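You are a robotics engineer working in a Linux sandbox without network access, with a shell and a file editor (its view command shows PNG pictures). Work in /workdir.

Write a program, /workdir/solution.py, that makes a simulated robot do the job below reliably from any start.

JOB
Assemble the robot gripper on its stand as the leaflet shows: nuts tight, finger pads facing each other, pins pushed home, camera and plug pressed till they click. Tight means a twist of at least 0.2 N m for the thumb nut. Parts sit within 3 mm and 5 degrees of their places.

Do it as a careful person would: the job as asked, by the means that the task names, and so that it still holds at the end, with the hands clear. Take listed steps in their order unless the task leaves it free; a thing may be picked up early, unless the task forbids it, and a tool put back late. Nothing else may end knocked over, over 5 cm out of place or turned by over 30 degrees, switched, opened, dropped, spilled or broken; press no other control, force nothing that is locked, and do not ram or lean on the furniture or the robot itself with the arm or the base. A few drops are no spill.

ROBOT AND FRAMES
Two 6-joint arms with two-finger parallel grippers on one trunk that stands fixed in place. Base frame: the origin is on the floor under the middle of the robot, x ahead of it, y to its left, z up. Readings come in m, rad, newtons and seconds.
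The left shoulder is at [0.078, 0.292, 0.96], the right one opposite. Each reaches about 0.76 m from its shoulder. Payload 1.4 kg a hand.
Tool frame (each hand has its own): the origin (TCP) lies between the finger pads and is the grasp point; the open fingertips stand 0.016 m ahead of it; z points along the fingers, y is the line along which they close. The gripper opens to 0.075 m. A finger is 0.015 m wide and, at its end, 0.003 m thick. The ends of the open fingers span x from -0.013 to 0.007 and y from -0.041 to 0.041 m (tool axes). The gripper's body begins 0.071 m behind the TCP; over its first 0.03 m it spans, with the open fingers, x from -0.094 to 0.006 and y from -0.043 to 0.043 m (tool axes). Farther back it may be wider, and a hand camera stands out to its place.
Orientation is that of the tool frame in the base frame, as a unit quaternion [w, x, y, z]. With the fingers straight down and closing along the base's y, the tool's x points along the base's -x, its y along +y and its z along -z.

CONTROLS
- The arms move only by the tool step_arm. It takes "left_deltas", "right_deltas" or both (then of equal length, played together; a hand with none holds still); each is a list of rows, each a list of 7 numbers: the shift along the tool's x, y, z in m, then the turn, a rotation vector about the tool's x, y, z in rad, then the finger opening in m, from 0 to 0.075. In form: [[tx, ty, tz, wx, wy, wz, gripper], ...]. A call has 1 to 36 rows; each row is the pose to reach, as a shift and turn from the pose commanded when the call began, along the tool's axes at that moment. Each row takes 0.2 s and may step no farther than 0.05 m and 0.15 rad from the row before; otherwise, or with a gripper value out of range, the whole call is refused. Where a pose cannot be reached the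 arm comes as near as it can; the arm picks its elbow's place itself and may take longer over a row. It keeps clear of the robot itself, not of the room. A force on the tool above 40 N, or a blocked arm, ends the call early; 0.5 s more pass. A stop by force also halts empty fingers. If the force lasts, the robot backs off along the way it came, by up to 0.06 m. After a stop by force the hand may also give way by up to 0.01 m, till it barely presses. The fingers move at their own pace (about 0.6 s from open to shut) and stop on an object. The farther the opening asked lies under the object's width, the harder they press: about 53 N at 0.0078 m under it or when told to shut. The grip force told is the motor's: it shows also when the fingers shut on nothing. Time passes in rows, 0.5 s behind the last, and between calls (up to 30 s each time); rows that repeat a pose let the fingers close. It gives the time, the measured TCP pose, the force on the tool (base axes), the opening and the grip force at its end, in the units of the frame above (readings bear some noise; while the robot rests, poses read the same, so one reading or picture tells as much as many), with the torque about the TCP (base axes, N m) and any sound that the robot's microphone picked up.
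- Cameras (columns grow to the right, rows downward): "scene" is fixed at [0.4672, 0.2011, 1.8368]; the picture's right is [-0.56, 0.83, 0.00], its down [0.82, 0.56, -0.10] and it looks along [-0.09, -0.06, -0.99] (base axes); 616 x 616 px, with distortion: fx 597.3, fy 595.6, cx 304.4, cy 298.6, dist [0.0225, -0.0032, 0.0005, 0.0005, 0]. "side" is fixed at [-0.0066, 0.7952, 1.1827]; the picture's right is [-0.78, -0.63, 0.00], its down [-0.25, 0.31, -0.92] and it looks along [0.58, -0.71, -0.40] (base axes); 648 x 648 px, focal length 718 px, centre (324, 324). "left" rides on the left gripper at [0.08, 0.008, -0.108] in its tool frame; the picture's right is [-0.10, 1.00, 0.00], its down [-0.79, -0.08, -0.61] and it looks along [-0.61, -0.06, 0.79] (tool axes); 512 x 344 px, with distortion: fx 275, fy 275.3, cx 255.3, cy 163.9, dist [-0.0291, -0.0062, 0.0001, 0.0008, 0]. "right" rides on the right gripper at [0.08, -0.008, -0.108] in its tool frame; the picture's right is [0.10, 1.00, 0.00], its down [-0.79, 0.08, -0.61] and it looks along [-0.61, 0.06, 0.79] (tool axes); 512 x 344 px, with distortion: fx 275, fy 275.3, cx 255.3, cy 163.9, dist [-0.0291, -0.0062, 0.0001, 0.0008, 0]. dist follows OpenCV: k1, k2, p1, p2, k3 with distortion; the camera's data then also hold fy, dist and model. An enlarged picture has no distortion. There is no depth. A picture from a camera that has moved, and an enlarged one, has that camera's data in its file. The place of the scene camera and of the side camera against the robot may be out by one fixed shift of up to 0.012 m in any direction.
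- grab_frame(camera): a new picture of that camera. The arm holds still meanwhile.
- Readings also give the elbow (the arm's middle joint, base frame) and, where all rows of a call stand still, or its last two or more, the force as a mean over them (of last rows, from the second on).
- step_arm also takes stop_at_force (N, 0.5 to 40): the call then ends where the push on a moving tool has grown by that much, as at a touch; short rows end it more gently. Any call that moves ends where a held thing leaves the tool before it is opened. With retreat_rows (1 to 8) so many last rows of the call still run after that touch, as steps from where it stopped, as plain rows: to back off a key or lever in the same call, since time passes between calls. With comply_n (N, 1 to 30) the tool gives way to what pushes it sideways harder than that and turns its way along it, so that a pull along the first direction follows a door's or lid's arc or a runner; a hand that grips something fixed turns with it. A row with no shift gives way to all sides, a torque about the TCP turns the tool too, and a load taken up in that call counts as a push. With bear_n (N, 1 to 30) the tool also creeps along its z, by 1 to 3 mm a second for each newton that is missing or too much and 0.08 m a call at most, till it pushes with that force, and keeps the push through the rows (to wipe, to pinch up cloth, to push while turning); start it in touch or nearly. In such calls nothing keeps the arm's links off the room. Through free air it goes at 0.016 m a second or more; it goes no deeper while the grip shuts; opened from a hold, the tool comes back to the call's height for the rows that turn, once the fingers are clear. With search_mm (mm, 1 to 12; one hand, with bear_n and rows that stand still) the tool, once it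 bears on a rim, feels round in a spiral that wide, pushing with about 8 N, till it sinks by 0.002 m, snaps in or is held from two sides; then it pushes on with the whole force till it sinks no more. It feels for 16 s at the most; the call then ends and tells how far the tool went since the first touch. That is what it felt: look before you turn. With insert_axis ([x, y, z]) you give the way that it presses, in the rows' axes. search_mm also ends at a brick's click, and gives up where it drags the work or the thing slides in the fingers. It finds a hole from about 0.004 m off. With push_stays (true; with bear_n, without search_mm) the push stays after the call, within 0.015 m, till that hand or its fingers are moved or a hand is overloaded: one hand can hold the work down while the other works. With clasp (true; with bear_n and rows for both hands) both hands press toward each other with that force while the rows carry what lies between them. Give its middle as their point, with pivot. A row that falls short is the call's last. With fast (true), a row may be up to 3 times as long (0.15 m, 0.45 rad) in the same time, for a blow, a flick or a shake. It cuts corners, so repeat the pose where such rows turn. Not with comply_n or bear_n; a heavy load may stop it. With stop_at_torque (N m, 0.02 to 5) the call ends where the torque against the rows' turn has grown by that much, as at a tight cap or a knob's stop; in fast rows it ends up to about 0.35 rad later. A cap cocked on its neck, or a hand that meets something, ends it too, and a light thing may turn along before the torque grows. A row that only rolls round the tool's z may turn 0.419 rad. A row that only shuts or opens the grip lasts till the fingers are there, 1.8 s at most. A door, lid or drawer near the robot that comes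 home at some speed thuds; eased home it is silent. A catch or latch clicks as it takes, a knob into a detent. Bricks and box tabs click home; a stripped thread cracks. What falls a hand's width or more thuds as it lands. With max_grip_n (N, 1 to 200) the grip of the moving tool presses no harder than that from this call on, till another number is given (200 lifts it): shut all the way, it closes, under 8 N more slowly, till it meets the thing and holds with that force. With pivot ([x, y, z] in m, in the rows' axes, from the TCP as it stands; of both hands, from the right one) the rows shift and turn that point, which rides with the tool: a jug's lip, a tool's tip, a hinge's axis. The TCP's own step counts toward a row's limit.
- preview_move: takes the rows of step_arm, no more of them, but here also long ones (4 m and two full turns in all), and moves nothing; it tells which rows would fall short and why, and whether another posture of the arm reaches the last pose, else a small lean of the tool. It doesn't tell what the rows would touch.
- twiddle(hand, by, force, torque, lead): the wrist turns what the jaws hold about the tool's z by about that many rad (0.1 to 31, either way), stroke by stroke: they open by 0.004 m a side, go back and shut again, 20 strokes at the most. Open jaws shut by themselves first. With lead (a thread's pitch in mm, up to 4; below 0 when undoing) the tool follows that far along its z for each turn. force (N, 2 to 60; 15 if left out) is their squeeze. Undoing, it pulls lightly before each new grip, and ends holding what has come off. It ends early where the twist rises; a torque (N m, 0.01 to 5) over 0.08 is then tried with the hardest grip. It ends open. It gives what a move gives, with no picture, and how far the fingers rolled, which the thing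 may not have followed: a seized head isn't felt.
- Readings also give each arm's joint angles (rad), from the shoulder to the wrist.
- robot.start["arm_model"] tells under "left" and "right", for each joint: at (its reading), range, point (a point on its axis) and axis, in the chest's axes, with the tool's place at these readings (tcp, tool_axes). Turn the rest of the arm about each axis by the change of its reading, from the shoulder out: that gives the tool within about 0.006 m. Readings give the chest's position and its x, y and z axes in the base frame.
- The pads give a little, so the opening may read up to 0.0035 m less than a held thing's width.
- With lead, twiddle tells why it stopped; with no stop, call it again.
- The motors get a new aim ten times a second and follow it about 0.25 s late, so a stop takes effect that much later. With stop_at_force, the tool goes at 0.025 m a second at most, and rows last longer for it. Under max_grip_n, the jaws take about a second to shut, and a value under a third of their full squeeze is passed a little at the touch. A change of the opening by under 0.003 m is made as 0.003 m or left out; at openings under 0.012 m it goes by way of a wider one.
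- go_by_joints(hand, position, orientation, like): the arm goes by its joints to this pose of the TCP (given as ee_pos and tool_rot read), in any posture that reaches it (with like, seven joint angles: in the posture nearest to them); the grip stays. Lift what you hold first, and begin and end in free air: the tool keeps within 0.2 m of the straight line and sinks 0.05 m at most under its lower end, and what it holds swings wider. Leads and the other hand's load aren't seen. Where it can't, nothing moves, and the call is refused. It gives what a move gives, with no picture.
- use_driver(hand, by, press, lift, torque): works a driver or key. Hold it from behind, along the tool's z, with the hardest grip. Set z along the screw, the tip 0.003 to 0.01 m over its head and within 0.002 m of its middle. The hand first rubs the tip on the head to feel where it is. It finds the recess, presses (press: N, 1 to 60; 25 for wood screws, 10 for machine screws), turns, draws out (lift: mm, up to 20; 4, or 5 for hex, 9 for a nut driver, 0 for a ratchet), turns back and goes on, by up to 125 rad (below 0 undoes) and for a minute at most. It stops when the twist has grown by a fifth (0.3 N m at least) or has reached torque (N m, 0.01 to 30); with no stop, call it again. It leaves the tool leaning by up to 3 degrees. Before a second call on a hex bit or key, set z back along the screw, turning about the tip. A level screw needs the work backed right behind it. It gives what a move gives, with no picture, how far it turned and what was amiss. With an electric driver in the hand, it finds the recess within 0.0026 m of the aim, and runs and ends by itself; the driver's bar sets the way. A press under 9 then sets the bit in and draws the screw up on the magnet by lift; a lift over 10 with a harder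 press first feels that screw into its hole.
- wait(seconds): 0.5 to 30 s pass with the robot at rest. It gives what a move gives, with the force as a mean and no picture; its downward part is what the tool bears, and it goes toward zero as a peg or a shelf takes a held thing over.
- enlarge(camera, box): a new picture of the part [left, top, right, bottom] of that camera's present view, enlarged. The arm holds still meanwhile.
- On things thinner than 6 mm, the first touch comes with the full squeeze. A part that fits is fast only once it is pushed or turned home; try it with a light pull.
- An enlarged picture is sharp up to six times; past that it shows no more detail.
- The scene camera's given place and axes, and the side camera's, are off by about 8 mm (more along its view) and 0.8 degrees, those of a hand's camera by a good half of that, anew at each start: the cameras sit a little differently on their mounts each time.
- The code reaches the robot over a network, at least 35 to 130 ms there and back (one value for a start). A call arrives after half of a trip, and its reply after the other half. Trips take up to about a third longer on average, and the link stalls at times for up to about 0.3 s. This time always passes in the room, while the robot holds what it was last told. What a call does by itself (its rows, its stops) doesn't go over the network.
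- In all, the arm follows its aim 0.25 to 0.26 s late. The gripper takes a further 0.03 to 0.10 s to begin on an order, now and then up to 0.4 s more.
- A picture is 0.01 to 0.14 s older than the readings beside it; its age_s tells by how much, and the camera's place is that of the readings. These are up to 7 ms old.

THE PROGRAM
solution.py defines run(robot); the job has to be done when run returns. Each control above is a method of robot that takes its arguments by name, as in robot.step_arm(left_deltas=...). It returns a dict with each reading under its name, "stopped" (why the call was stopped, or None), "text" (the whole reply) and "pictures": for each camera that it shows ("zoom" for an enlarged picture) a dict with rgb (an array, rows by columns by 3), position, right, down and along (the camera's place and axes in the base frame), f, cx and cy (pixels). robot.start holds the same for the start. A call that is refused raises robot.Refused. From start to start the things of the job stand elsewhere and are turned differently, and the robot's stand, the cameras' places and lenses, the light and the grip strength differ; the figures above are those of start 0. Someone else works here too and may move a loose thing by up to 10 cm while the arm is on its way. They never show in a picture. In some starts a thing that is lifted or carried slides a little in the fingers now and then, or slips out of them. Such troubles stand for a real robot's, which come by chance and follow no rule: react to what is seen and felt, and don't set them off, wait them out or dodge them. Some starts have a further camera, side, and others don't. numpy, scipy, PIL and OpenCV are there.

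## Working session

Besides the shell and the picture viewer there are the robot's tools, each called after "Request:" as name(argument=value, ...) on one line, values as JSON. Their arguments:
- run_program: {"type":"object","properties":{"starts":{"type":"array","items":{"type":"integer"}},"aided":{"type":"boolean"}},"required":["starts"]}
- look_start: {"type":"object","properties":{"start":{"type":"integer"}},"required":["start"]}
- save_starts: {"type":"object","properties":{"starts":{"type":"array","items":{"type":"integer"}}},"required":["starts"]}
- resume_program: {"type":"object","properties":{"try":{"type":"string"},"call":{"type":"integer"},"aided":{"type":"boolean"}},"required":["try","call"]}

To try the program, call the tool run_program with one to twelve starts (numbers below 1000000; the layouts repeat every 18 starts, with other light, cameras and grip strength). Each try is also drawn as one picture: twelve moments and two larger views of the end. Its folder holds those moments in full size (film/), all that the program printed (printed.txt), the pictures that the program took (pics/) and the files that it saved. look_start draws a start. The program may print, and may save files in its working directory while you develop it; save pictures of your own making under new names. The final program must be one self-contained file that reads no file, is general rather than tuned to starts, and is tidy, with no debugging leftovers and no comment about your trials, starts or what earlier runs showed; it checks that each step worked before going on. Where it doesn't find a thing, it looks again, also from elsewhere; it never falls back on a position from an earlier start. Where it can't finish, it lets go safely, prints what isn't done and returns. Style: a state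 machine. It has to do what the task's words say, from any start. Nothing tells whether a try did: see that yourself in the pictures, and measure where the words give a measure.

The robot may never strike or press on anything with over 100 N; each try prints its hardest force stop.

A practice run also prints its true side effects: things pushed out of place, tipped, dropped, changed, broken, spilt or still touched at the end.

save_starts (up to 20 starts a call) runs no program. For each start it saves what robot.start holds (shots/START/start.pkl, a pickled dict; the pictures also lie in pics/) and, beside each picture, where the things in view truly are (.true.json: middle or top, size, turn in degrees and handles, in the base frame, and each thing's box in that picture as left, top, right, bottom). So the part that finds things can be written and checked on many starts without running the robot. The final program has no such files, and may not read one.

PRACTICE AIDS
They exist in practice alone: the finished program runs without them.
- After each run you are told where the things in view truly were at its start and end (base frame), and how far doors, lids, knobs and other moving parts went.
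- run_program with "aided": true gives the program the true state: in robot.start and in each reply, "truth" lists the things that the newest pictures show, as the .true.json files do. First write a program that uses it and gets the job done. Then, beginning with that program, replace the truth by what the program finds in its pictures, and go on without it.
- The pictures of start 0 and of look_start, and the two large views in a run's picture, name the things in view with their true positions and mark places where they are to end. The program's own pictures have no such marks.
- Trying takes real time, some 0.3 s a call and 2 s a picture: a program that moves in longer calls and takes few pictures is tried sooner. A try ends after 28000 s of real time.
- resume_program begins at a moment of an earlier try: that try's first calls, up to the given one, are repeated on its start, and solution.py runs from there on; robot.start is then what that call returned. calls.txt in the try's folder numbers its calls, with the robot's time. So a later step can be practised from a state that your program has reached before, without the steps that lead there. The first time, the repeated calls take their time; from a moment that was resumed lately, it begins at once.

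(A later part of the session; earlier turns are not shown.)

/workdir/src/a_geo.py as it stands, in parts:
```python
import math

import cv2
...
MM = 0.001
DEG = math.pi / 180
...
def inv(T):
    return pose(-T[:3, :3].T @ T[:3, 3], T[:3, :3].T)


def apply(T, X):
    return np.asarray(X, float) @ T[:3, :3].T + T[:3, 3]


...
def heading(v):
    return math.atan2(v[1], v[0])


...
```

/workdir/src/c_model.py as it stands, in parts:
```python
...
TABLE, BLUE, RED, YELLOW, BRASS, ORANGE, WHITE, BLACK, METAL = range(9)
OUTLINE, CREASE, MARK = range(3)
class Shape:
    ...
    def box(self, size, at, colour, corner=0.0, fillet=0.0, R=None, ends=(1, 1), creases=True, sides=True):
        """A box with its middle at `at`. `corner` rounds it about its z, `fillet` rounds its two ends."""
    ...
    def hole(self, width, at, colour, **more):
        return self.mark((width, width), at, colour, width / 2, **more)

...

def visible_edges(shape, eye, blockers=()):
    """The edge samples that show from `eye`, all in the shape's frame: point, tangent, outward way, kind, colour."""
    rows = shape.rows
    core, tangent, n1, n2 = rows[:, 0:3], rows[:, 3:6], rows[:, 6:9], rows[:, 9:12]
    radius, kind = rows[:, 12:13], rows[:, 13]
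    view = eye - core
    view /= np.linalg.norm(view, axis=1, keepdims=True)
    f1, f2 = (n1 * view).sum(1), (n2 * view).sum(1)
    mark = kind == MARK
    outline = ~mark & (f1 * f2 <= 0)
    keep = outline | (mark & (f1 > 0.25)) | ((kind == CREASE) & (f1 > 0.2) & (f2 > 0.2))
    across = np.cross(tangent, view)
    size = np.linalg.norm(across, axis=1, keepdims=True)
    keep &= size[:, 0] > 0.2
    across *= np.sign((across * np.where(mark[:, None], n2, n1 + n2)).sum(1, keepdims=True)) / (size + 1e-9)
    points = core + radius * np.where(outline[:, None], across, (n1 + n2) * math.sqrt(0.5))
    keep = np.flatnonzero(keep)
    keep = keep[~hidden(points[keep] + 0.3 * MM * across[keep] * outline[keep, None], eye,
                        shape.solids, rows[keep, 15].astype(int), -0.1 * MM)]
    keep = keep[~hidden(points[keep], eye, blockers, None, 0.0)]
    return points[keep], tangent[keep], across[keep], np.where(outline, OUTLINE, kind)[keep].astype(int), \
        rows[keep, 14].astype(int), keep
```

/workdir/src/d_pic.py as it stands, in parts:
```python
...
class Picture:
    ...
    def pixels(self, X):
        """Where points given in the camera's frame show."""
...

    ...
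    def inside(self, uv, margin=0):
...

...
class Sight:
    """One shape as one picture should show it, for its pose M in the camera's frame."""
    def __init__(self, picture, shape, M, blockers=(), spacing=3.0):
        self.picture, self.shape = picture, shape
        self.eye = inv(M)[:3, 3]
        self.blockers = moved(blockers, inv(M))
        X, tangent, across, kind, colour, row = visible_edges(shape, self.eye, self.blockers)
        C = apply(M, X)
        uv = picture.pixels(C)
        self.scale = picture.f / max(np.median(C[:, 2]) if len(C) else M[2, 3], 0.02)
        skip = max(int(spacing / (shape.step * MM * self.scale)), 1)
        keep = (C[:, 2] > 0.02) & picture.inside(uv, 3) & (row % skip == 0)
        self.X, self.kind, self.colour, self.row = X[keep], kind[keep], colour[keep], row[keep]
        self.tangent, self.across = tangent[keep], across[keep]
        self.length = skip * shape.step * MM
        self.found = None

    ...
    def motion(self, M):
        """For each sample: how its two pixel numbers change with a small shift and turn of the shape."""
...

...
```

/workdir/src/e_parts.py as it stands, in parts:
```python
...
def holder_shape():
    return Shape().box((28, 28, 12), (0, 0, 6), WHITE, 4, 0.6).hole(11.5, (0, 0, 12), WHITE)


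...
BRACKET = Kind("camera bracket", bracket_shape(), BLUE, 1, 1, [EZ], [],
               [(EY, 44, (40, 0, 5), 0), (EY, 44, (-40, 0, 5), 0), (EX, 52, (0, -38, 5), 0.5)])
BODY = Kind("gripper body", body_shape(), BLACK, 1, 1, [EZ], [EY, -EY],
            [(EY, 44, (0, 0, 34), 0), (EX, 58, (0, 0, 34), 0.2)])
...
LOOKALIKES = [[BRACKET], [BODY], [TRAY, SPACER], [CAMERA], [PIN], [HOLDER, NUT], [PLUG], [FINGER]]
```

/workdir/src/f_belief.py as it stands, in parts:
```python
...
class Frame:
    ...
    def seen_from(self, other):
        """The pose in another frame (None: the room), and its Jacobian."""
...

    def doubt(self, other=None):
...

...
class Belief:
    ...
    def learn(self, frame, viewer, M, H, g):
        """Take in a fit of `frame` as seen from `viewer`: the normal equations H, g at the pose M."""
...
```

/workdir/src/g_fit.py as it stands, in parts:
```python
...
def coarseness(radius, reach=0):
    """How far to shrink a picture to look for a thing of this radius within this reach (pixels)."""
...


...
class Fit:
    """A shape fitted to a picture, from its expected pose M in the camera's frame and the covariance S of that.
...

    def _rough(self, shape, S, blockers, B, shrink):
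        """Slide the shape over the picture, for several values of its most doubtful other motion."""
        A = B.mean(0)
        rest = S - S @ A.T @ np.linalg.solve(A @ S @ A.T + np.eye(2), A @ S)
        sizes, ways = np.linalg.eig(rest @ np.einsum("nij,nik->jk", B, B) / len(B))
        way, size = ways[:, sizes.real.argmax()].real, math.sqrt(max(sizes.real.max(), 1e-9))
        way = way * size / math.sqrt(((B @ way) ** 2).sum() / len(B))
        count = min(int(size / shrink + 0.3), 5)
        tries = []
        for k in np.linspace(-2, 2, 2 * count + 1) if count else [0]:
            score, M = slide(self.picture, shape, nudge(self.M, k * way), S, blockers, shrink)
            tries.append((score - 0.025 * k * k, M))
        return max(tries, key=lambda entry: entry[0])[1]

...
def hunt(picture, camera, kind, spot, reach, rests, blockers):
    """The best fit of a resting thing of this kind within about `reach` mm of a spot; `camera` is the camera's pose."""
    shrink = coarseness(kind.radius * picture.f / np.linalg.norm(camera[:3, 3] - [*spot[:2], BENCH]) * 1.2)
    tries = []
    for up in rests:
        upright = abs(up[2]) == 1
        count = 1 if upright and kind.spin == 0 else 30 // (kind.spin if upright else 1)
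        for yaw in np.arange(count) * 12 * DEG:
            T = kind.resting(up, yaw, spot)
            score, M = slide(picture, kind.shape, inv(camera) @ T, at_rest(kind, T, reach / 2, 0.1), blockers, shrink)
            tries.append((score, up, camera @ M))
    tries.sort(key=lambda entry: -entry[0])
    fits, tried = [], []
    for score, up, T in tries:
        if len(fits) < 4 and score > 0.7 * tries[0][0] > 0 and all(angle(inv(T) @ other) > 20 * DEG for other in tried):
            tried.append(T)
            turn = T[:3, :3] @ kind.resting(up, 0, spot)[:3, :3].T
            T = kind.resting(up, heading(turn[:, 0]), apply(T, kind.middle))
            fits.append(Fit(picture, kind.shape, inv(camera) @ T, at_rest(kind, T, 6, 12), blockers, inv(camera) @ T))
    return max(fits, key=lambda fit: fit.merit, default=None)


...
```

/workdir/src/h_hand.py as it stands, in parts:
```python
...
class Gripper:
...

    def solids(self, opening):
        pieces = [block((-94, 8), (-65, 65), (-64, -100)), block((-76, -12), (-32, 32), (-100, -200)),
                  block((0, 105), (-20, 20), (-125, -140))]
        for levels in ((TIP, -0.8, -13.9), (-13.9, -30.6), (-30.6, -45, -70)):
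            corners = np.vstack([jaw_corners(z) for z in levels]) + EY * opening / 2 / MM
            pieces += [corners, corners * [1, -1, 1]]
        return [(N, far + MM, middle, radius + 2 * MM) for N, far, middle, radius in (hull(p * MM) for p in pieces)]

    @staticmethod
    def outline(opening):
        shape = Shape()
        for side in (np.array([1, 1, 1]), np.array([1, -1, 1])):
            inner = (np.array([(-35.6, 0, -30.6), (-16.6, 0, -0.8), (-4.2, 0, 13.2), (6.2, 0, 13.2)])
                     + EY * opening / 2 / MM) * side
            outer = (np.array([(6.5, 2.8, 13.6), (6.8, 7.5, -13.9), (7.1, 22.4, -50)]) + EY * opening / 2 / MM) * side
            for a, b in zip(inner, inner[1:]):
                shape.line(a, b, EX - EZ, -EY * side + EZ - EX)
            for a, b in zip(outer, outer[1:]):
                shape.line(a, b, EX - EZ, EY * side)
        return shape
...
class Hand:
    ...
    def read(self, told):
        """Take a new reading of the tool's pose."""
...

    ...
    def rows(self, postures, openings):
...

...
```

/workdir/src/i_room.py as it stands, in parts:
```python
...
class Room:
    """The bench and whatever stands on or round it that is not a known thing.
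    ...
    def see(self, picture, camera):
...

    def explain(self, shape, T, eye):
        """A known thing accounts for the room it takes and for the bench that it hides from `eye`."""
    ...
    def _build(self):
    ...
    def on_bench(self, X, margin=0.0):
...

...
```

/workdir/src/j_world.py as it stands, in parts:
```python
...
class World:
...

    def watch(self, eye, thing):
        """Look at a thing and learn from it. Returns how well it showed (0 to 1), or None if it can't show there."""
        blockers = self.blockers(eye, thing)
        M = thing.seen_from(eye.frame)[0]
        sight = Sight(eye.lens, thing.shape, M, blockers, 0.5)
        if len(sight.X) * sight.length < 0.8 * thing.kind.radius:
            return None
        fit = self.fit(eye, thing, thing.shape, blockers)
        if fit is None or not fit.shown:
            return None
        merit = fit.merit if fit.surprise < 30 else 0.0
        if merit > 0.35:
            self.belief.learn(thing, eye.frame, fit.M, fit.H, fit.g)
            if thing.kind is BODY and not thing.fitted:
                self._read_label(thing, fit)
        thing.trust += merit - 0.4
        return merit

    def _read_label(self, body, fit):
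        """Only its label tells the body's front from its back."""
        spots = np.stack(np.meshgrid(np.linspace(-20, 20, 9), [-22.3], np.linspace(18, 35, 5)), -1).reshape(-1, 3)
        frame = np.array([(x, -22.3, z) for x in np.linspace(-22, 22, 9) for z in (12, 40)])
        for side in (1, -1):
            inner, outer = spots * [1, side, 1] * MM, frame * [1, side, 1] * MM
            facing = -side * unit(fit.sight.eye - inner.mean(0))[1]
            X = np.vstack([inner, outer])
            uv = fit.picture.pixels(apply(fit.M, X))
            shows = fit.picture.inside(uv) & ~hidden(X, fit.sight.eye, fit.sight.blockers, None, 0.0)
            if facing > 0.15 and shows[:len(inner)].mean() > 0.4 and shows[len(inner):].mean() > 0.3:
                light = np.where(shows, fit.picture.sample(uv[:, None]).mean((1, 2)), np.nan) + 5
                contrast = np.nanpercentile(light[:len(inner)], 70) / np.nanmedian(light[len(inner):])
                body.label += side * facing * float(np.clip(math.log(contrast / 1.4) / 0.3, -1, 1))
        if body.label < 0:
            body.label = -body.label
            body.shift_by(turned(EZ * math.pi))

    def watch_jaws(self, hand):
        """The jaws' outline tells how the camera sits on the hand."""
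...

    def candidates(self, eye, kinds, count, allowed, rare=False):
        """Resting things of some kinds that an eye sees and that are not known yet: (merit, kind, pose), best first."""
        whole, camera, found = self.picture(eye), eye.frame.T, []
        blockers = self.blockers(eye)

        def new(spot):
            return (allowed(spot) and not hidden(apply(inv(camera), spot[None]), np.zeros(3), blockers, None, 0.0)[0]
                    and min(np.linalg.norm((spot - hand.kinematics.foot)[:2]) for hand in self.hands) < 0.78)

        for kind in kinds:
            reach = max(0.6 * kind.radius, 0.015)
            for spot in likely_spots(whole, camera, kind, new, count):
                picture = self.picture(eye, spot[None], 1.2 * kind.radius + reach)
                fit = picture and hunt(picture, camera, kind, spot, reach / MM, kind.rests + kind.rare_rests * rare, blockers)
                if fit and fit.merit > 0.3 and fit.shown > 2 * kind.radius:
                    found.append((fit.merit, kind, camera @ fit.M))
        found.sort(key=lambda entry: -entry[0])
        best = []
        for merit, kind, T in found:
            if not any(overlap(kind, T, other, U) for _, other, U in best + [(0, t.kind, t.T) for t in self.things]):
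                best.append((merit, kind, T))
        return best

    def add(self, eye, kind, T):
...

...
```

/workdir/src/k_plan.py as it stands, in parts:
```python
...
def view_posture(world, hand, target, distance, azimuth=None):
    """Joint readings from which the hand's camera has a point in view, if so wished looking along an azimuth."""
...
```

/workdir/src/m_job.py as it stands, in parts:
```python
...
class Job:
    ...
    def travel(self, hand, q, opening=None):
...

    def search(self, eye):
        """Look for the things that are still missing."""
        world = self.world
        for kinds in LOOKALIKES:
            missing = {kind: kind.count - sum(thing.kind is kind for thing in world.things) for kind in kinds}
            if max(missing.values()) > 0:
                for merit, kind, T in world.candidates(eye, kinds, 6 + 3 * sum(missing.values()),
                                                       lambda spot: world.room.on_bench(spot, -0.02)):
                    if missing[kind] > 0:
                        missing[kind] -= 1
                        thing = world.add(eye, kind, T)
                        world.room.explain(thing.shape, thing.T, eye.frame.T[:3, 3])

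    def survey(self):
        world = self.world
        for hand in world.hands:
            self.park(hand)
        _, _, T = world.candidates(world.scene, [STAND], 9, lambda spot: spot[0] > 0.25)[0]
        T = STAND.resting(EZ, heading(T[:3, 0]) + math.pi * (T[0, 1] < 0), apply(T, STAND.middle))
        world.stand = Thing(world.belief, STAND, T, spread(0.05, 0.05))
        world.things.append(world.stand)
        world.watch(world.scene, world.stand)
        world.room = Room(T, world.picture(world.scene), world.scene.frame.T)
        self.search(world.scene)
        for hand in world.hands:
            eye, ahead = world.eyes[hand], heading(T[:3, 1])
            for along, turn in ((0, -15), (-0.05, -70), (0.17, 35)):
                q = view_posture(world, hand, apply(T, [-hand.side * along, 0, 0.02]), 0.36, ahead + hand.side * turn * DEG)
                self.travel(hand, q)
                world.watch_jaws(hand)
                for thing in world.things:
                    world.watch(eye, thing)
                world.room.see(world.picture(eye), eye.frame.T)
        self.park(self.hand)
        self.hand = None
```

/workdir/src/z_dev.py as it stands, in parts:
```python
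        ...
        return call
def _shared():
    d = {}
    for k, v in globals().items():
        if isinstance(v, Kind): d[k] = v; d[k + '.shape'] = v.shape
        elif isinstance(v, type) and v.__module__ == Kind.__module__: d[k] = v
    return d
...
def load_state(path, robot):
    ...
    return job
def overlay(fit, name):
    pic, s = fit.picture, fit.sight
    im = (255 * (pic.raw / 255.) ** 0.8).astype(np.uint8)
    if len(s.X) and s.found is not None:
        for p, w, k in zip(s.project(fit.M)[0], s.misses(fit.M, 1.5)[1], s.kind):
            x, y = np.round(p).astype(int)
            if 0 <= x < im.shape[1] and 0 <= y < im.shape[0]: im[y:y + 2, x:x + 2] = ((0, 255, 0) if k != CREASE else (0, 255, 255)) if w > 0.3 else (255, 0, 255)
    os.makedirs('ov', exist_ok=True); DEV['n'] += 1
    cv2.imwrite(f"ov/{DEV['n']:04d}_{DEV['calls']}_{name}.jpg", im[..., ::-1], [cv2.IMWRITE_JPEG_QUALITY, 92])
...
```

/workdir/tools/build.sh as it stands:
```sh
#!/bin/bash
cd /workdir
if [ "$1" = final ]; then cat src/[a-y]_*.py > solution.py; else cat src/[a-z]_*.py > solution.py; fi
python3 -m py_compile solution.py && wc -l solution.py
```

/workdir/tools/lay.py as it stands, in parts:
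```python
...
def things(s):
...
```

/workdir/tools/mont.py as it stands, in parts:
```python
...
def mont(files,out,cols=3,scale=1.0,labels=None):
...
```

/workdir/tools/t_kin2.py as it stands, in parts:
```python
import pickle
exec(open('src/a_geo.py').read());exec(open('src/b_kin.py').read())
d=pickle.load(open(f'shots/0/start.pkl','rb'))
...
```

Request:
run_program(starts=[0])

```text
start 0: the program ran to its end; ended at 70 s after 110 calls; force stops 0; side effects: none; picture: runs/010_start0/film.png
truly, at the start (base frame, m): spacer plate middle [0.4, 0.417, 0.726], turned -7.0 degrees; camera bracket middle [0.389, -0.04, 0.725], turned 3.0 degrees; gripper body middle [0.431, 0.262, 0.753], turned -99.0 degrees; padded finger middle [0.411, 0.126, 0.754], turned 141.0 degrees; lock pin middle [0.564, -0.01, 0.727], turned -71.0 degrees; padded finger middle [0.692, 0.403, 0.754], turned 162.0 degrees; lock pin middle [0.562, -0.069, 0.727], turned -103.0 degrees; thumb nut middle [0.362, 0.255, 0.733], turned -11.0 degrees; thumb nut middle [0.557, -0.13, 0.733], turned 170.0 degrees; wrist camera middle [0.551, 0.172, 0.736], turned -168.0 degrees; link plug middle [0.507, -0.204, 0.727], turned 125.0 degrees; stem middle [0.38, -0.335, 0.744], turned -90.0 degrees; pop shield middle [0.5, -0.309, 0.812], turned -90.0 degrees; cast foot middle [0.459, -0.44, 0.735], turned -90.0 degrees; shock cradle middle [0.39, -0.255, 0.74], turned -90.0 degrees; microphone body middle [0.385, -0.645, 0.755], turned -90.0 degrees
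truly, at the end (base frame, m): spacer plate middle [0.4, 0.417, 0.726], turned -7.0 degrees; camera bracket middle [0.389, -0.04, 0.725], turned 3.0 degrees; gripper body middle [0.431, 0.262, 0.753], turned -99.0 degrees; padded finger middle [0.411, 0.126, 0.754], turned 141.0 degrees; lock pin middle [0.564, -0.01, 0.727], turned -71.0 degrees; padded finger middle [0.692, 0.403, 0.754], turned 162.0 degrees; lock pin middle [0.562, -0.069, 0.727], turned -103.0 degrees; thumb nut middle [0.362, 0.255, 0.733], turned -11.0 degrees; thumb nut middle [0.557, -0.13, 0.733], turned 170.0 degrees; wrist camera middle [0.551, 0.172, 0.736], turned -168.0 degrees; link plug middle [0.507, -0.204, 0.727], turned 125.0 degrees; shock cradle middle [0.39, -0.255, 0.74], turned -90.0 degrees; stem middle [0.38, -0.335, 0.744], turned -90.0 degrees; pop shield middle [0.5, -0.309, 0.812], turned -90.0 degrees; battery middle [0.5, -0.243, 0.749], turned -90.0 degrees
```

```bash
cd /workdir; cut -c1-190 runs/010_start0/log.txt | grep -v step_arm | awk 'NR<48 || NR>105'; grep step_arm runs/010_start0/log.txt | head -3
```

```text
[10|15] cand scene stand 0.59 [0.484 0.109]
[10|15]   fit#1 scene stand0 sup 0.62 like 0.89 shown 795 sur 6 z3.2 d [ 0.1 -0.7  6.1  0.6 -0.8 -0.2] sd 29.6 1.4
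[14|22] cand scene bracket 0.73 [ 0.385 -0.041]
[14|22]   fit#2 scene bracket1 sup 0.89 like 1.00 shown 586 sur 8 z3.2 d [ 1.   1.5  8.7 -0.4 -0.1 -0. ] sd 21.5 5.1
[14|24] cand scene body 0.75 [0.432 0.264]
[15|26]   fit#3 scene body2 sup 0.73 like 0.98 shown 717 sur 1 z4.6 d [ 0.2  0.1 -1.7  0.  -0.2  0. ] sd 21.3 5.1
[21|36] cand scene tray 0.86 [0.536 0.312] | plate 0.52 [0.402 0.423] | plate 0.37 [ 0.626 -0.304] | plate 0.37 [0.684 0.317] | plate 0.30 [ 0.491 -0.301]
[21|36]   fit#4 scene tray3 sup 0.87 like 1.00 shown 603 sur 1 z3.1 d [-0.1  0.1 -0.9  0.4  0.2  0. ] sd 21.3 5.1
[21|36]   fit#5 scene plate4 sup 0.61 like 0.99 shown 405 sur 7 z3.3 d [ 0.1 -1.4  6.6  0.5  0.5  0.1] sd 21.3 5.1
[29|48] cand scene camera 0.63 [0.552 0.172] | camera 0.33 [ 0.374 -0.568]
[29|48]   fit#6 scene camera5 sup 0.62 like 1.00 shown 195 sur 0 z5.9 d [-0.  -0.1 -0.   0.3  0.   0.3] sd 21.3 5.1
[34|55] cand scene pin 0.78 [ 0.561 -0.071] | pin 0.77 [ 0.563 -0.012]
[35|56]   fit#7 scene pin6 sup 0.81 like 0.95 shown 145 sur 0 z5.9 d [ 0.1  0.2  0.  -0.1 -0.1 -0.2] sd 21.4 5.1
[35|56]   fit#8 scene pin7 sup 0.79 like 0.98 shown 125 sur 0 z5.9 d [-0.   0.1  0.  -0.  -0.  -0.2] sd 21.4 5.1
[40|62] cand scene nut 0.67 [ 0.372 -0.552] | holder 0.48 [ 0.507 -0.137] | nut 0.44 [0.362 0.257] | nut 0.41 [ 0.554 -0.132] | holder 0.30 [ 0.492 -0.245]
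[40|62]   fit#9 scene nut8 sup 0.71 like 0.93 shown 122 sur 0 z5.9 d [ 0.  -0.  -0.  -0.  -0.   0.1] sd 21.4 5.1
[40|62]   fit#10 scene holder9 sup 0.62 like 0.65 shown 185 sur 0 z5.9 d [ 0.1 -0.1 -0.3 -0.2 -0.4 -0.1] sd 21.3 5.1
[41|63]   fit#11 scene nut10 sup 0.52 like 0.60 shown 96 sur 0 z5.9 d [ 0.   0.1  0.1  0.2 -0.1  0. ] sd 21.3 5.1
[41|65] cand scene plug 0.55 [ 0.503 -0.205]
[42|66]   fit#12 scene plug11 sup 0.67 like 0.73 shown 106 sur 0 z5.9 d [ 0.1  0.1  0.  -0.1 -0.2  0. ] sd 21.3 5.1
[46|79] cand scene finger 0.58 [0.697 0.403]
[46|79]   fit#13 scene finger12 sup 0.66 like 0.81 shown 176 sur 0 z5.9 d [-0.  -0.4  0.1 -0.4  0.   0.4] sd 21.3 5.1
[49|86]   fit#14 left jaws sup 0.95 like 0.00 shown 258 sur 2 z1.0 d [ 0.7 -0.7 -2.1  0.2 -0.4 -0.2] sd 6.7 0.6
[49|86]   fit#15 left stand0 sup 0.54 like 0.78 shown 984 sur 23 z1.0 d [13.7  2.7  6.6 -6.7  0.2 -1.1] sd 51.8 6.3
[50|86]   fit#16 left bracket1 sup 0.30 like 0.97 shown 820 sur 33 z2.8 d [-0.3  1.6 -4.7  0.9 -3.1 -0.5] sd 2.0 0.9
[51|87]   fit#17 left body2 sup 0.16 like 0.82 shown 674 sur 3 z2.6 d [ 0.3  0.2 -1.3 -0.5  0.2  0.1] sd 2.3 0.8
[52|88]   fit#18 left tray3 sup 0.64 like 0.84 shown 706 sur 159 z2.6 d [ 1.9  2.5 -0.9  7.1 -1.6  0.1] sd 2.7 0.9
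[53|88]   fit#19 left camera5 sup 0.24 like 0.90 shown 190 sur 18 z5.7 d [-2.4 -0.7 -3.6  1.4 -1.  -0.6] sd 1.8 1.0
[54|89]   fit#20 left pin6 sup 0.05 like 0.42 shown 76 sur 1 z5.9 d [ 0.7  1.1  0.6  0.1 -0.2  0.2] sd 2.5 1.1
[55|89]   fit#21 left pin7 sup 0.15 like 0.50 shown 139 sur 4 z5.8 d [ 0.8  2.5  0.9  0.5 -0.4  0.6] sd 2.1 1.1
[56|90]   fit#22 left holder9 sup 0.27 like 0.46 shown 210 sur 32 z5.7 d [-0.6 -1.1  8.6 -1.6 -0.7 -0.2] sd 2.7 1.2
[57|90]   fit#23 left plug11 sup 0.39 like 0.51 shown 93 sur 7 z5.6 d [ 0.7  5.3 -0.   0.8 -0.   0.3] sd 3.4 1.2
[58|91]   fit#24 left finger12 sup 0.15 like 0.53 shown 318 sur 2 z4.9 d [ 2.4 -0.9  2.7 -0.2  0.4  0.4] sd 4.2 1.2
[60|94]   fit#25 left jaws sup 0.85 like 0.00 shown 258 sur 0 z1.3 d [-0.  -0.1  0.1 -0.1 -0.1 -0.1] sd 0.5 0.4
[61|95]   fit#26 left stand0 sup 0.46 like 0.86 shown 810 sur 71 z2.2 d [ -3.9   9.2 -13.7   4.3   2.3  -1.5] sd 9.5 1.5
[62|96]   fit#27 left bracket1 sup 0.76 like 1.00 shown 826 sur 109 z2.7 d [  9.8   6.3 -24.4  -0.1  -7.4  -0.8] sd 9.6 1.6
[63|96]   fit#28 left camera5 sup 0.44 like 0.99 shown 147 sur 8 z3.9 d [-7.2 -6.1  2.4 -0.1 -1.2 -1.2] sd 9.9 1.7
[64|97]   fit#29 left pin6 sup 0.47 like 0.90 shown 140 sur 10 z5.8 d [-0.9  5.4 -3.9  1.3  0.5  0.9] sd 3.4 1.1
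[64|97]   fit#30 left pin7 sup 0.44 like 0.94 shown 144 sur 1 z5.8 d [ 0.   0.5 -0.1  0.6 -0.1  0.1] sd 1.2 0.9
[65|98]   fit#31 left holder9 sup 0.12 like 0.58 shown 210 sur 8 z5.9 d [-0.5 -0.  -1.4  0.1 -0.3  0.1] sd 1.0 1.0
[65|98]   fit#32 left plug11 sup 0.31 like 0.76 shown 96 sur 8 z5.9 d [-0.9 -1.2 -0.6 -0.  -0.  -0.5] sd 1.2 1.1
[68|102]   fit#33 left jaws sup 0.81 like 0.00 shown 258 sur 0 z1.3 d [-0.  -0.1  0.1  0.  -0.  -0.1] sd 0.3 0.3
[69|102]   fit#34 left stand0 sup 0.45 like 0.76 shown 796 sur 38 z2.2 d [-9.1  1.8 -4.7  2.1  1.  -1.2] sd 5.3 0.9
[70|103]   fit#35 left body2 sup 0.36 like 0.82 shown 849 sur 54 z2.9 d [ 7.5 -3.6 -7.9 -1.8 -1.8 -0.1] sd 4.9 1.0
[71|104]   fit#36 left tray3 sup 0.59 like 0.72 shown 784 sur 102 z3.4 d [-5.6  0.1  6.1  5.5  0.3 -0.1] sd 5.3 1.1
[72|104]   fit#37 left plate4 sup 0.64 like 0.63 shown 543 sur 79 z2.6 d [ 2.1  2.9 -7.3  0.9 -5.   2.3] sd 5.4 1.2
[73|105]   fit#38 left camera5 sup 0.47 like 0.92 shown 195 sur 10 z4.2 d [-6.3  1.8  7.   0.2  1.4 -0.7] sd 5.3 1.1
[1|3]    step_arm left 17 [ 148.729  201.42    -5.463   -1.438   -6.237 -100.115   75.   ]  F [1.4, -0.1, -1.4] M [0.03, -0.05, -0.01] o 0.075 0.1  left joints allow a turn about the tool's z of: [2.269, -0.349]
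[2|6]    step_arm right 17 [ 143.373  215.69   -30.843   -1.162   -6.178 -100.352   75.   ]  F [1.5, -0.6, 0.2] M [0.0, 0.06, 0.03] o 0.075 0.1  right joints allow a turn about the tool's z of: [2.269, -0.349]
[47|83]    step_arm left 12 [148.584  27.519 -12.583   6.204   5.739  88.601  75.   ]  F [1.2, 0.9, 1.3] M [-0.03, 0.04, -0.01] o 0.075 0.0  left joints allow a turn about the tool's z of: [2.269, -0.349]
```

```bash
cd /workdir; cat > tools/ov.py <<'E'
import sys,glob
sys.path.insert(0,'/workdir/tools')
from mont import mont
d=sorted(glob.glob(f'/workdir/runs/{int(sys.argv[1]):03d}_*'))[0] if sys.argv[1].isdigit() else sys.argv[1]
fs=[glob.glob(f'{d}/ov/{int(n):04d}_*')[0] for n in sys.argv[4:]]
mont(fs,'/workdir/v/a.png',int(sys.argv[2]),float(sys.argv[3]),[f.split('/')[-1][:-4] for f in fs])
E
python3 tools/ov.py 10 3 1 15 26 34 16 17 18; tail -42 runs/010_start0/log.txt | grep -v step_arm | cut -c1-150 | sed -n '1,6p;22,50p'
```

```text
[82|115]   fit#43 right body2 sup 0.64 like 0.64 shown 830 sur 10 z2.9 d [-1.5  0.3  1.   0.3  0.6  0.1] sd 1.5 0.6
[83|116]   fit#44 right tray3 sup 0.59 like 0.70 shown 831 sur 14 z4.0 d [-0.2 -0.7 -2.2 -0.4 -0.1  0.1] sd 0.9 0.6
[84|116]   fit#45 right plate4 sup 0.66 like 0.57 shown 363 sur 7 z3.0 d [ 0.6 -0.   0.8  0.9  0.1 -0.1] sd 0.9 0.7
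[85|117]   fit#46 right camera5 sup 0.29 like 1.00 shown 165 sur 4 z5.8 d [ 0.  -1.1  0.  -0.1  0.   0.3] sd 0.7 0.6
[86|117]   fit#47 right pin6 sup 0.64 like 1.00 shown 133 sur 5 z5.6 d [-0.1 -1.2  0.3  0.   0.2 -0.1] sd 1.1 0.8
[87|118]   fit#48 right pin7 sup 0.78 like 0.97 shown 137 sur 3 z5.8 d [-0.2 -0.4  0.2 -0.1  0.3 -0.1] sd 0.7 0.8
[106|132]   fit#64 right pin7 sup 0.82 like 0.94 shown 138 sur 0 z5.9 d [-0.  -0.   0.1 -0.1  0.  -0.1] sd 0.6 0.7
[107|132]   fit#65 right holder9 sup 0.50 like 0.50 shown 209 sur 0 z5.9 d [-0.   0.   0.1 -0.1 -0.1 -0.1] sd 0.6 0.8
[108|133]   fit#66 right plug11 sup 0.56 like 0.78 shown 97 sur 0 z5.8 d [-0.   0.2  0.   0.2  0.1  0. ] sd 0.8 1.0
[110|137] stand [0.484 0.109 0.762] yaw -90.6 up [-0.  0.  1.] trust 0.11 label 0.00
[110|137] camera bracket [ 0.386 -0.04   0.725] yaw 2.3 up [-0.   -0.01  1.  ] trust 0.12 label 0.00
[110|137] gripper body [0.432 0.263 0.753] yaw -99.7 up [-0.   -0.01  1.  ] trust 0.10 label 0.30
[110|137] tray [0.535 0.311 0.725] yaw -90.7 up [0.   0.02 1.  ] trust -0.16 label 0.00
[110|137] spacer plate [0.402 0.42  0.726] yaw -7.9 up [-0.    0.01  1.  ] trust -0.18 label 0.00
[110|137] wrist camera [0.552 0.172 0.735] yaw -168.4 up [ 0.    1.   -0.01] trust 0.13 label 0.00
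[110|137] lock pin [ 0.56  -0.071  0.727] yaw -103.9 up [-0.  1.  0.] trust 0.59 label 0.00
[110|137] lock pin [ 0.562 -0.012  0.727] yaw -71.0 up [-0.01  1.   -0.  ] trust 0.84 label 0.00
[110|137] thumb nut [ 0.372 -0.553  0.733] yaw 0.7 up [ 0. -0.  1.] trust 0.28 label 0.00
[110|137] holder [ 0.507 -0.137  0.726] yaw -0.3 up [ 0.01 -0.01  1.  ] trust -0.71 label 0.00
[110|137] thumb nut [0.363 0.257 0.733] yaw 1.2 up [0. 0. 1.] trust 0.28 label 0.00
[110|137] link plug [ 0.503 -0.205  0.727] yaw -145.6 up [-0.  1. -0.] trust -0.02 label 0.00
[110|137] padded finger [0.696 0.403 0.754] yaw 160.5 up [-0.   -0.01  1.  ] trust -0.47 label 0.00
[110|137] left off [ 0.21  -2.582  4.609 -3.094  3.019  1.941] tool [ 0.521 -0.2   -0.688] cam [1.186 0.204 1.934]
[110|137] right off [-0.066 -0.719 -0.273  0.167  2.374  1.117] tool [-0.058  0.085  0.837] cam [-3.441  1.981  0.792]
```

View /workdir/v/a.png

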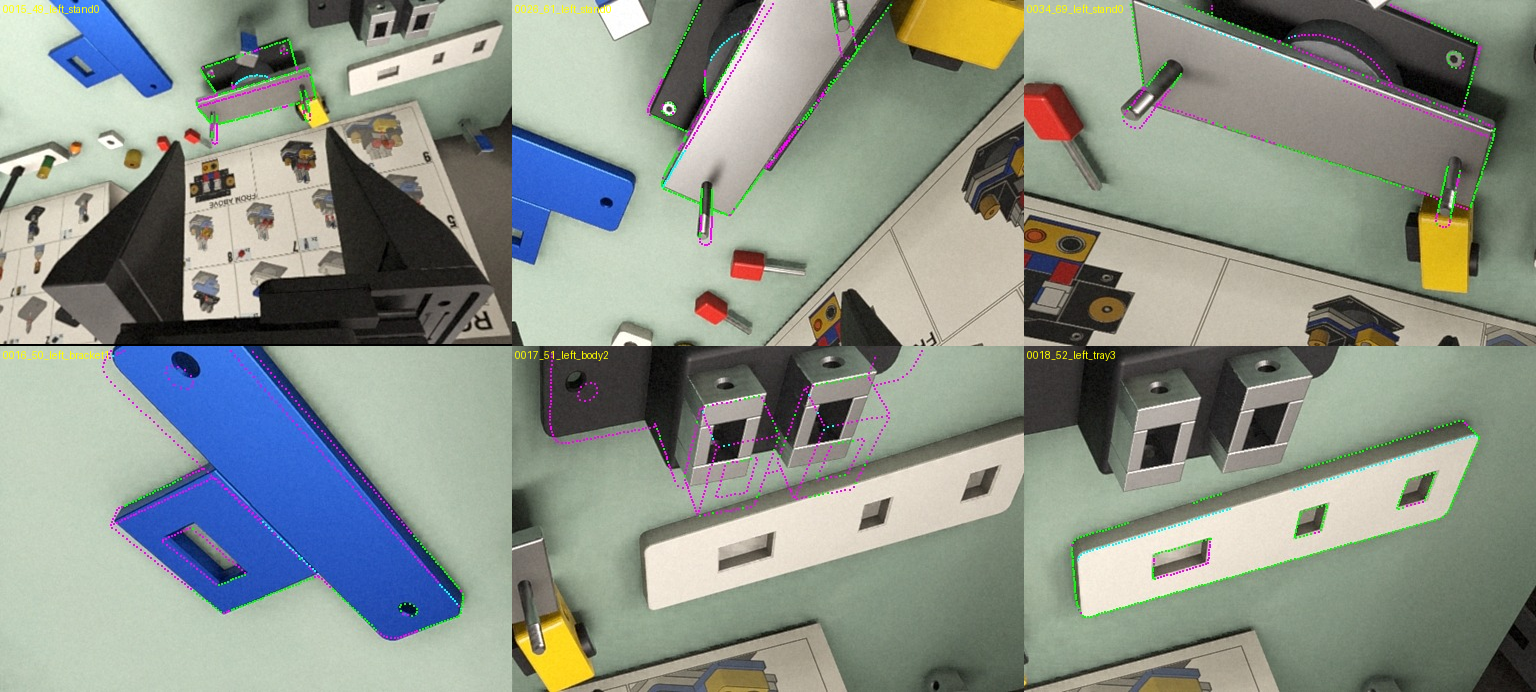

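```bash
cd /workdir; ls runs/010_start0/ov | sed -n '50,66p' | tr '\n' ' '; python3 tools/ov.py 10 4 0.6 1 9 11 13 $(ls runs/010_start0/ov | grep right | sed -n '12,40p' | grep -E 'nut|jaws|holder' | cut -c1-4 | head -4)
```

```text
0050_89_right_nut10.jpg 0051_91_right_jaws.jpg 0052_92_right_stand0.jpg 0053_93_right_body2.jpg 0054_94_right_tray3.jpg 0055_95_right_plate4.jpg 0056_96_right_camera5.jpg 0057_97_right_nut10.jpg 0058_98_right_finger12.jpg 0059_101_right_jaws.jpg 0060_102_right_stand0.jpg 0061_103_right_bracket1.jpg 0062_104_right_camera5.jpg 0063_105_right_pin6.jpg 0064_106_right_pin7.jpg 0065_107_right_holder9.jpg 0066_108_right_plug11.jpg 
```

View /workdir/v/a.png

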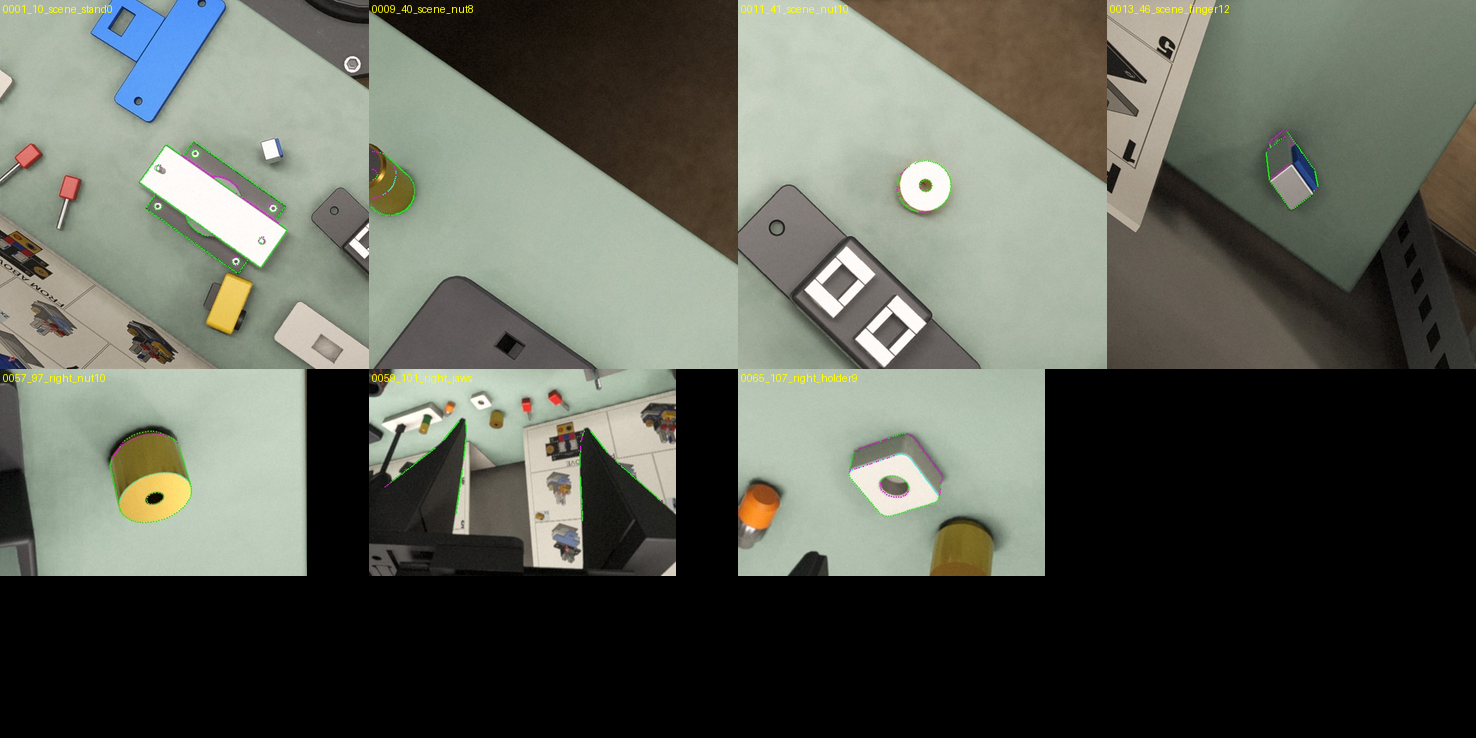

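```bash
cd /workdir; cat > tools/ed.py <<'E'
def sub(f,a,b):
    f='/workdir/src/'+f;s=open(f).read(); assert s.count(a)>=1,(f,a); open(f,'w').write(s.replace(a,b,1))
def between(f,a,b,new):
    f='/workdir/src/'+f;s=open(f).read(); i=s.index(a); j=s.index(b,i) if b else len(s); open(f,'w').write(s[:i]+new+s[j:])
E
python3 - <<'E'
import sys;sys.path.insert(0,'tools')
from ed import *
sub('c_model.py','def visible_edges(shape, eye, blockers=()):','def visible_edges(shape, eye, blockers, skip):')
sub('c_model.py','    rows = shape.rows\n','    rows = shape.rows[::skip]\n')
sub('c_model.py','''    return points[keep], tangent[keep], across[keep], np.where(outline, OUTLINE, kind)[keep].astype(int), \\
        rows[keep, 14].astype(int), keep
''','''    kind = np.where(outline, OUTLINE, kind)
    return points[keep], tangent[keep], across[keep], kind[keep].astype(int), rows[keep, 14].astype(int)


def in_the_way(solids, middle, radius):
    """Those solids that may hide a ball from an eye at the origin."""
    far = np.linalg.norm(middle)
    return [solid for solid in solids if (along := solid[2] @ middle / far) < far + radius + solid[3]
            and np.linalg.norm(solid[2] - along * middle / far) < solid[3] + 1.2 * radius * max(along + solid[3], 0) / far]
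''')
between('d_pic.py','        X, tangent, across, kind, colour, row = visible_edges','        self.tangent, self.across','''        self.scale = picture.f / max(apply(M, shape.rows[::20, :3].mean(0))[2], 0.05)
        skip = max(int(spacing / (shape.step * MM * self.scale)), 1)
        X, tangent, across, kind, colour = visible_edges(shape, self.eye, self.blockers, skip)
        C = apply(M, X)
        keep = (C[:, 2] > 0.02) & picture.inside(picture.pixels(C), 3)
        self.framed = keep.mean() if len(keep) else 0.0
        self.X, self.kind, self.colour = X[keep], kind[keep], colour[keep]
''')
sub('e_parts.py','box((28, 28, 12), (0, 0, 6), WHITE, 4, 0.6).hole(11.5, (0, 0, 12), WHITE)','box((28, 28, 10), (0, 0, 5), WHITE, 4, 0.6).hole(11.5, (0, 0, 10), WHITE)')
sub('a_geo.py','import math\n','import functools\nimport math\n')
sub('h_hand.py','''    def solids(self, opening):
        pieces''','''    @staticmethod
    @functools.lru_cache(64)
    def solids(opening):
        pieces''')
sub('h_hand.py','''    @staticmethod
    def outline''','''    @staticmethod
    @functools.lru_cache(8)
    def outline''')
sub('g_fit.py','''    shrink = coarseness(kind.radius * picture.f''','''    blockers = in_the_way(blockers, apply(inv(camera), spot), kind.radius + reach * MM)
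    shrink = coarseness(kind.radius * picture.f''')
sub('g_fit.py','''    def _rough(self''','''    def place_only(self):
        """Normal equations that tell no more than where in the picture the shape is."""
        A = self.sight.motion(self.M).mean(0)
        blur = 1.5 + 0.02 * np.linalg.norm(np.ptp(self.sight.X, axis=0)) * self.sight.scale
        return A.T @ A / blur ** 2, np.zeros(6)

    def _rough(self''')
between('j_world.py','    def watch(self, eye, thing):','    def _read_label','''    def _hiding(self, eye, thing):
        """The solids in front of a thing, or None if too little of it can show."""
        M = thing.seen_from(eye.frame)[0]
        blockers = in_the_way(self.blockers(eye, thing), apply(M, thing.kind.middle), thing.kind.radius + 0.02)
        sight = Sight(eye.lens, thing.shape, M, blockers, 0.5)
        return blockers if len(sight.X) * sight.length > 0.8 * thing.kind.radius else None

    def take_bearings(self, eye):
        """Place a hand's camera roughly by where the things show in its whole view."""
        picture = self.picture(eye)
        for thing in sorted(self.things, key=lambda t: -t.kind.radius * (1 + (t.kind is BRACKET))):
            blockers = self._hiding(eye, thing)
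            if blockers is not None:
                fit = Fit(picture, thing.shape, thing.seen_from(eye.frame)[0], thing.doubt(eye.frame), blockers)
                if fit.merit > 0.3 and fit.sight.framed > 0.6:
                    self.belief.learn(thing, eye.frame, fit.M, *fit.place_only())

    def watch(self, eye, thing):
        """Look at a thing and learn from it. Returns how well it showed (0 to 1), or None if it can't show there."""
        blockers = self._hiding(eye, thing)
        fit = None if blockers is None else self.fit(eye, thing, thing.shape, blockers)
        if fit is None or not fit.shown:
            return None
        merit = fit.merit if fit.surprise < 30 else 0.0
        if merit > 0.35:
            self.belief.learn(thing, eye.frame, fit.M, fit.H, fit.g)
            if thing.kind is BODY and not thing.fitted:
                self._read_label(thing, fit)
        thing.trust += (merit - 0.42) * min(fit.shown / (3 * thing.kind.radius), 1) * (1 if eye.hand else 0.3)
        return merit

''')
sub('j_world.py','''                if fit and fit.merit > 0.3 and fit.shown > 2 * kind.radius:
                    found.append((fit.merit, kind, camera @ fit.M))''','''                if fit and fit.merit > 0.33 and fit.shown > 1.2 * kind.radius:
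                    found.append((fit.merit * math.sqrt(fit.sight.framed), kind, camera @ fit.M))''')
sub('j_world.py','''        for kind in kinds:
            reach''','''        for kind in kinds:
            reach''')
between('m_job.py','    def search(self, eye):','    def survey','''    def search(self, eye):
        """Look for the things that are still missing, and keep a spare guess of each kind."""
        world = self.world
        for kinds in LOOKALIKES:
            missing = {kind: kind.count - sum(thing.kind is kind for thing in world.things) for kind in kinds}
            if max(missing.values()) > 0:
                for merit, kind, T in world.candidates(eye, kinds, 6 + 3 * sum(missing.values()),
                                                       lambda spot: world.room.on_bench(spot, -0.02)):
                    if missing[kind] > 0 or missing[kind] == 0 and kind.count > 1 and merit > 0.38:
                        missing[kind] -= 1
                        world.add(eye, kind, T)

    def look_round(self, hand):
        """Learn all that a hand's camera shows from where it is."""
        world, eye = self.world, self.world.eyes[hand]
        world.take_bearings(eye)
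        for thing in world.things:
            world.watch(eye, thing)
        world.room.see(world.picture(eye), eye.frame.T)
        world.things = [thing for thing in world.things if thing.trust > -0.25 or thing.fitted]

''')
between('m_job.py','        world.things.append(world.stand)',None,'''        world.stand.fitted = True
        world.things.append(world.stand)
        world.watch(world.scene, world.stand)
        world.room = Room(T, world.picture(world.scene), world.scene.frame.T)
        self.search(world.scene)
        for hand in world.hands:
            ahead = heading(T[:3, 1])
            for along, back, turn in ((0.05, -0.06, -5), (-0.05, -0.04, -65), (0.22, -0.06, 45)):
                target = apply(T, [-hand.side * along, back, 0.02])
                self.travel(hand, view_posture(world, hand, target, 0.38, ahead + hand.side * turn * DEG))
                world.watch_jaws(hand)
                self.look_round(hand)
        for thing in world.things:
            if thing.trust > 0.1 or thing.fitted:
                world.room.explain(thing.shape, thing.T, world.scene.frame.T[:3, 3])
''')
E
cat >> tools/dev.py <<'E'
import io
def load(path):
    src=open('/workdir/src/z_dev.py').read()
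    src=src[src.index('def _shared'):src.index('def overlay')]
    globals().setdefault('DEV',{});exec(src,globals());return load_state(path,None)
def room_pic(w):
    r=w.room;r._build();low,high,tb,tp=r.maps
    h=((tp[:,:,:r.air.shape[2]]==0)*np.arange(1,r.air.shape[2]+1)).max(2)
    h=cv2.resize(h.astype(np.uint8),r.floor.shape[::-1],interpolation=cv2.INTER_NEAREST)
    im=np.zeros(r.floor.shape+(3,),np.uint8);im[r.floor]=(60,110,70);im[tb<=0]=(200,200,200)
    im[h>0]=cv2.applyColorMap((h*9).astype(np.uint8),cv2.COLORMAP_JET)[...,::-1][h>0]
    f=lambda X:((X[...,:2]-r.LOW[:2])/r.CELL).astype(int)
    for t in w.things:
        a=f(apply(inv(r.T)@t.T,t.shape.cloud)).clip(0,np.array(im.shape[:2])-1);im[a[:,0],a[:,1]]=(255,255,0) if t.trust>0.1 else (255,0,255)
    a,b=f(low),f(high);cv2.rectangle(im,(int(a[1]),int(a[0])),(int(b[1]),int(b[0])),(255,255,255))
    return np.ascontiguousarray(im.transpose(1,0,2)[::-1])
E
cat > tools/lg.sh <<'E'
#!/bin/bash
# compact fit log: one line per view
awk '/step_arm/{if(l)print l;l="";next} / fit#/{split($2,a,"#");l=l sprintf(" %s:%s %s/%s/%s",a[2],$4,substr($6,2),substr($8,2),$12);next} {if(l)print l;l="";print substr($0,1,170)} END{if(l)print l}' "$1"
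E
chmod +x tools/lg.sh; tools/build.sh
```

```text
1876 solution.py
```

Request:
run_program(starts=[0,8])

```text
start 0: the program ran to its end; ended at 60 s after 122 calls; force stops 0; side effects: none; picture: runs/011_start0/film.png
truly, at the start (base frame, m): spacer plate middle [0.4, 0.417, 0.726], turned -7.0 degrees; camera bracket middle [0.389, -0.04, 0.725], turned 3.0 degrees; gripper body middle [0.431, 0.262, 0.753], turned -99.0 degrees; padded finger middle [0.411, 0.126, 0.754], turned 141.0 degrees; lock pin middle [0.564, -0.01, 0.727], turned -71.0 degrees; padded finger middle [0.692, 0.403, 0.754], turned 162.0 degrees; lock pin middle [0.562, -0.069, 0.727], turned -103.0 degrees; thumb nut middle [0.362, 0.255, 0.733], turned -11.0 degrees; thumb nut middle [0.557, -0.13, 0.733], turned 170.0 degrees; wrist camera middle [0.551, 0.172, 0.736], turned -168.0 degrees; link plug middle [0.507, -0.204, 0.727], turned 125.0 degrees; stem middle [0.38, -0.335, 0.744], turned -90.0 degrees; pop shield middle [0.5, -0.309, 0.812], turned -90.0 degrees; cast foot middle [0.459, -0.44, 0.735], turned -90.0 degrees; shock cradle middle [0.39, -0.255, 0.74], turned -90.0 degrees; microphone body middle [0.385, -0.645, 0.755], turned -90.0 degrees
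truly, at the end (base frame, m): spacer plate middle [0.4, 0.417, 0.726], turned -7.0 degrees; camera bracket middle [0.389, -0.04, 0.725], turned 3.0 degrees; gripper body middle [0.431, 0.262, 0.753], turned -99.0 degrees; padded finger middle [0.411, 0.126, 0.754], turned 141.0 degrees; lock pin middle [0.564, -0.01, 0.727], turned -71.0 degrees; padded finger middle [0.692, 0.403, 0.754], turned 162.0 degrees; lock pin middle [0.562, -0.069, 0.727], turned -103.0 degrees; thumb nut middle [0.362, 0.255, 0.733], turned -11.0 degrees; thumb nut middle [0.557, -0.13, 0.733], turned 170.0 degrees; wrist camera middle [0.551, 0.172, 0.736], turned -168.0 degrees; link plug middle [0.507, -0.204, 0.727], turned 125.0 degrees; shock cradle middle [0.39, -0.255, 0.74], turned -90.0 degrees; battery middle [0.5, -0.243, 0.749], turned -90.0 degrees; pop shield middle [0.5, -0.309, 0.812], turned -90.0 degrees; stem middle [0.38, -0.335, 0.744], turned -90.0 degrees; leaflet middle [0.669, 0.11, 0.867], turned -90.0 degrees

start 8: the program ran to its end; ended at 68 s after 121 calls; force stops 0; side effects: none; picture: runs/011_start8/film.png
truly, at the start (base frame, m): spacer plate middle [0.362, 0.294, 0.726], turned 92.0 degrees; camera bracket middle [0.383, -0.097, 0.725], turned -95.0 degrees; gripper body middle [0.634, 0.39, 0.753], turned 14.0 degrees; padded finger middle [0.461, 0.309, 0.754], turned 50.0 degrees; lock pin middle [0.561, -0.031, 0.727], turned -109.0 degrees; padded finger middle [0.559, 0.081, 0.754], turned -107.0 degrees; lock pin middle [0.49, -0.049, 0.727], turned -95.0 degrees; thumb nut middle [0.381, 0.024, 0.733], turned 177.0 degrees; thumb nut middle [0.454, 0.227, 0.733], turned 86.0 degrees; wrist camera middle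 [0.558, 0.165, 0.736], turned -156.0 degrees; link plug middle [0.54, -0.187, 0.727], turned -83.0 degrees; stem middle [0.38, -0.335, 0.744], turned -90.0 degrees; pop shield middle [0.5, -0.309, 0.812], turned -90.0 degrees; shock cradle middle [0.39, -0.255, 0.74], turned -90.0 degrees; cast foot middle [0.458, -0.44, 0.735], turned -90.0 degrees; microphone body middle [0.385, -0.645, 0.755], turned -90.0 degrees
truly, at the end (base frame, m): spacer plate middle [0.362, 0.294, 0.726], turned 92.0 degrees; camera bracket middle [0.383, -0.097, 0.725], turned -95.0 degrees; gripper body middle [0.634, 0.39, 0.753], turned 14.0 degrees; padded finger middle [0.461, 0.309, 0.754], turned 50.0 degrees; lock pin middle [0.561, -0.031, 0.727], turned -109.0 degrees; padded finger middle [0.559, 0.081, 0.754], turned -107.0 degrees; lock pin middle [0.49, -0.049, 0.727], turned -95.0 degrees; thumb nut middle [0.381, 0.024, 0.733], turned 177.0 degrees; thumb nut middle [0.454, 0.227, 0.733], turned 86.0 degrees; wrist camera middle [0.558, 0.165, 0.736], turned -156.0 degrees; link plug middle [0.54, -0.187, 0.727], turned -83.0 degrees; shock cradle middle [0.39, -0.255, 0.74], turned -90.0 degrees; battery middle [0.5, -0.243, 0.749], turned -90.0 degrees; pop shield middle [0.5, -0.309, 0.812], turned -90.0 degrees; stem middle [0.38, -0.335, 0.744], turned -90.0 degrees; leaflet middle [0.669, 0.11, 0.867], turned -90.0 degrees
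```

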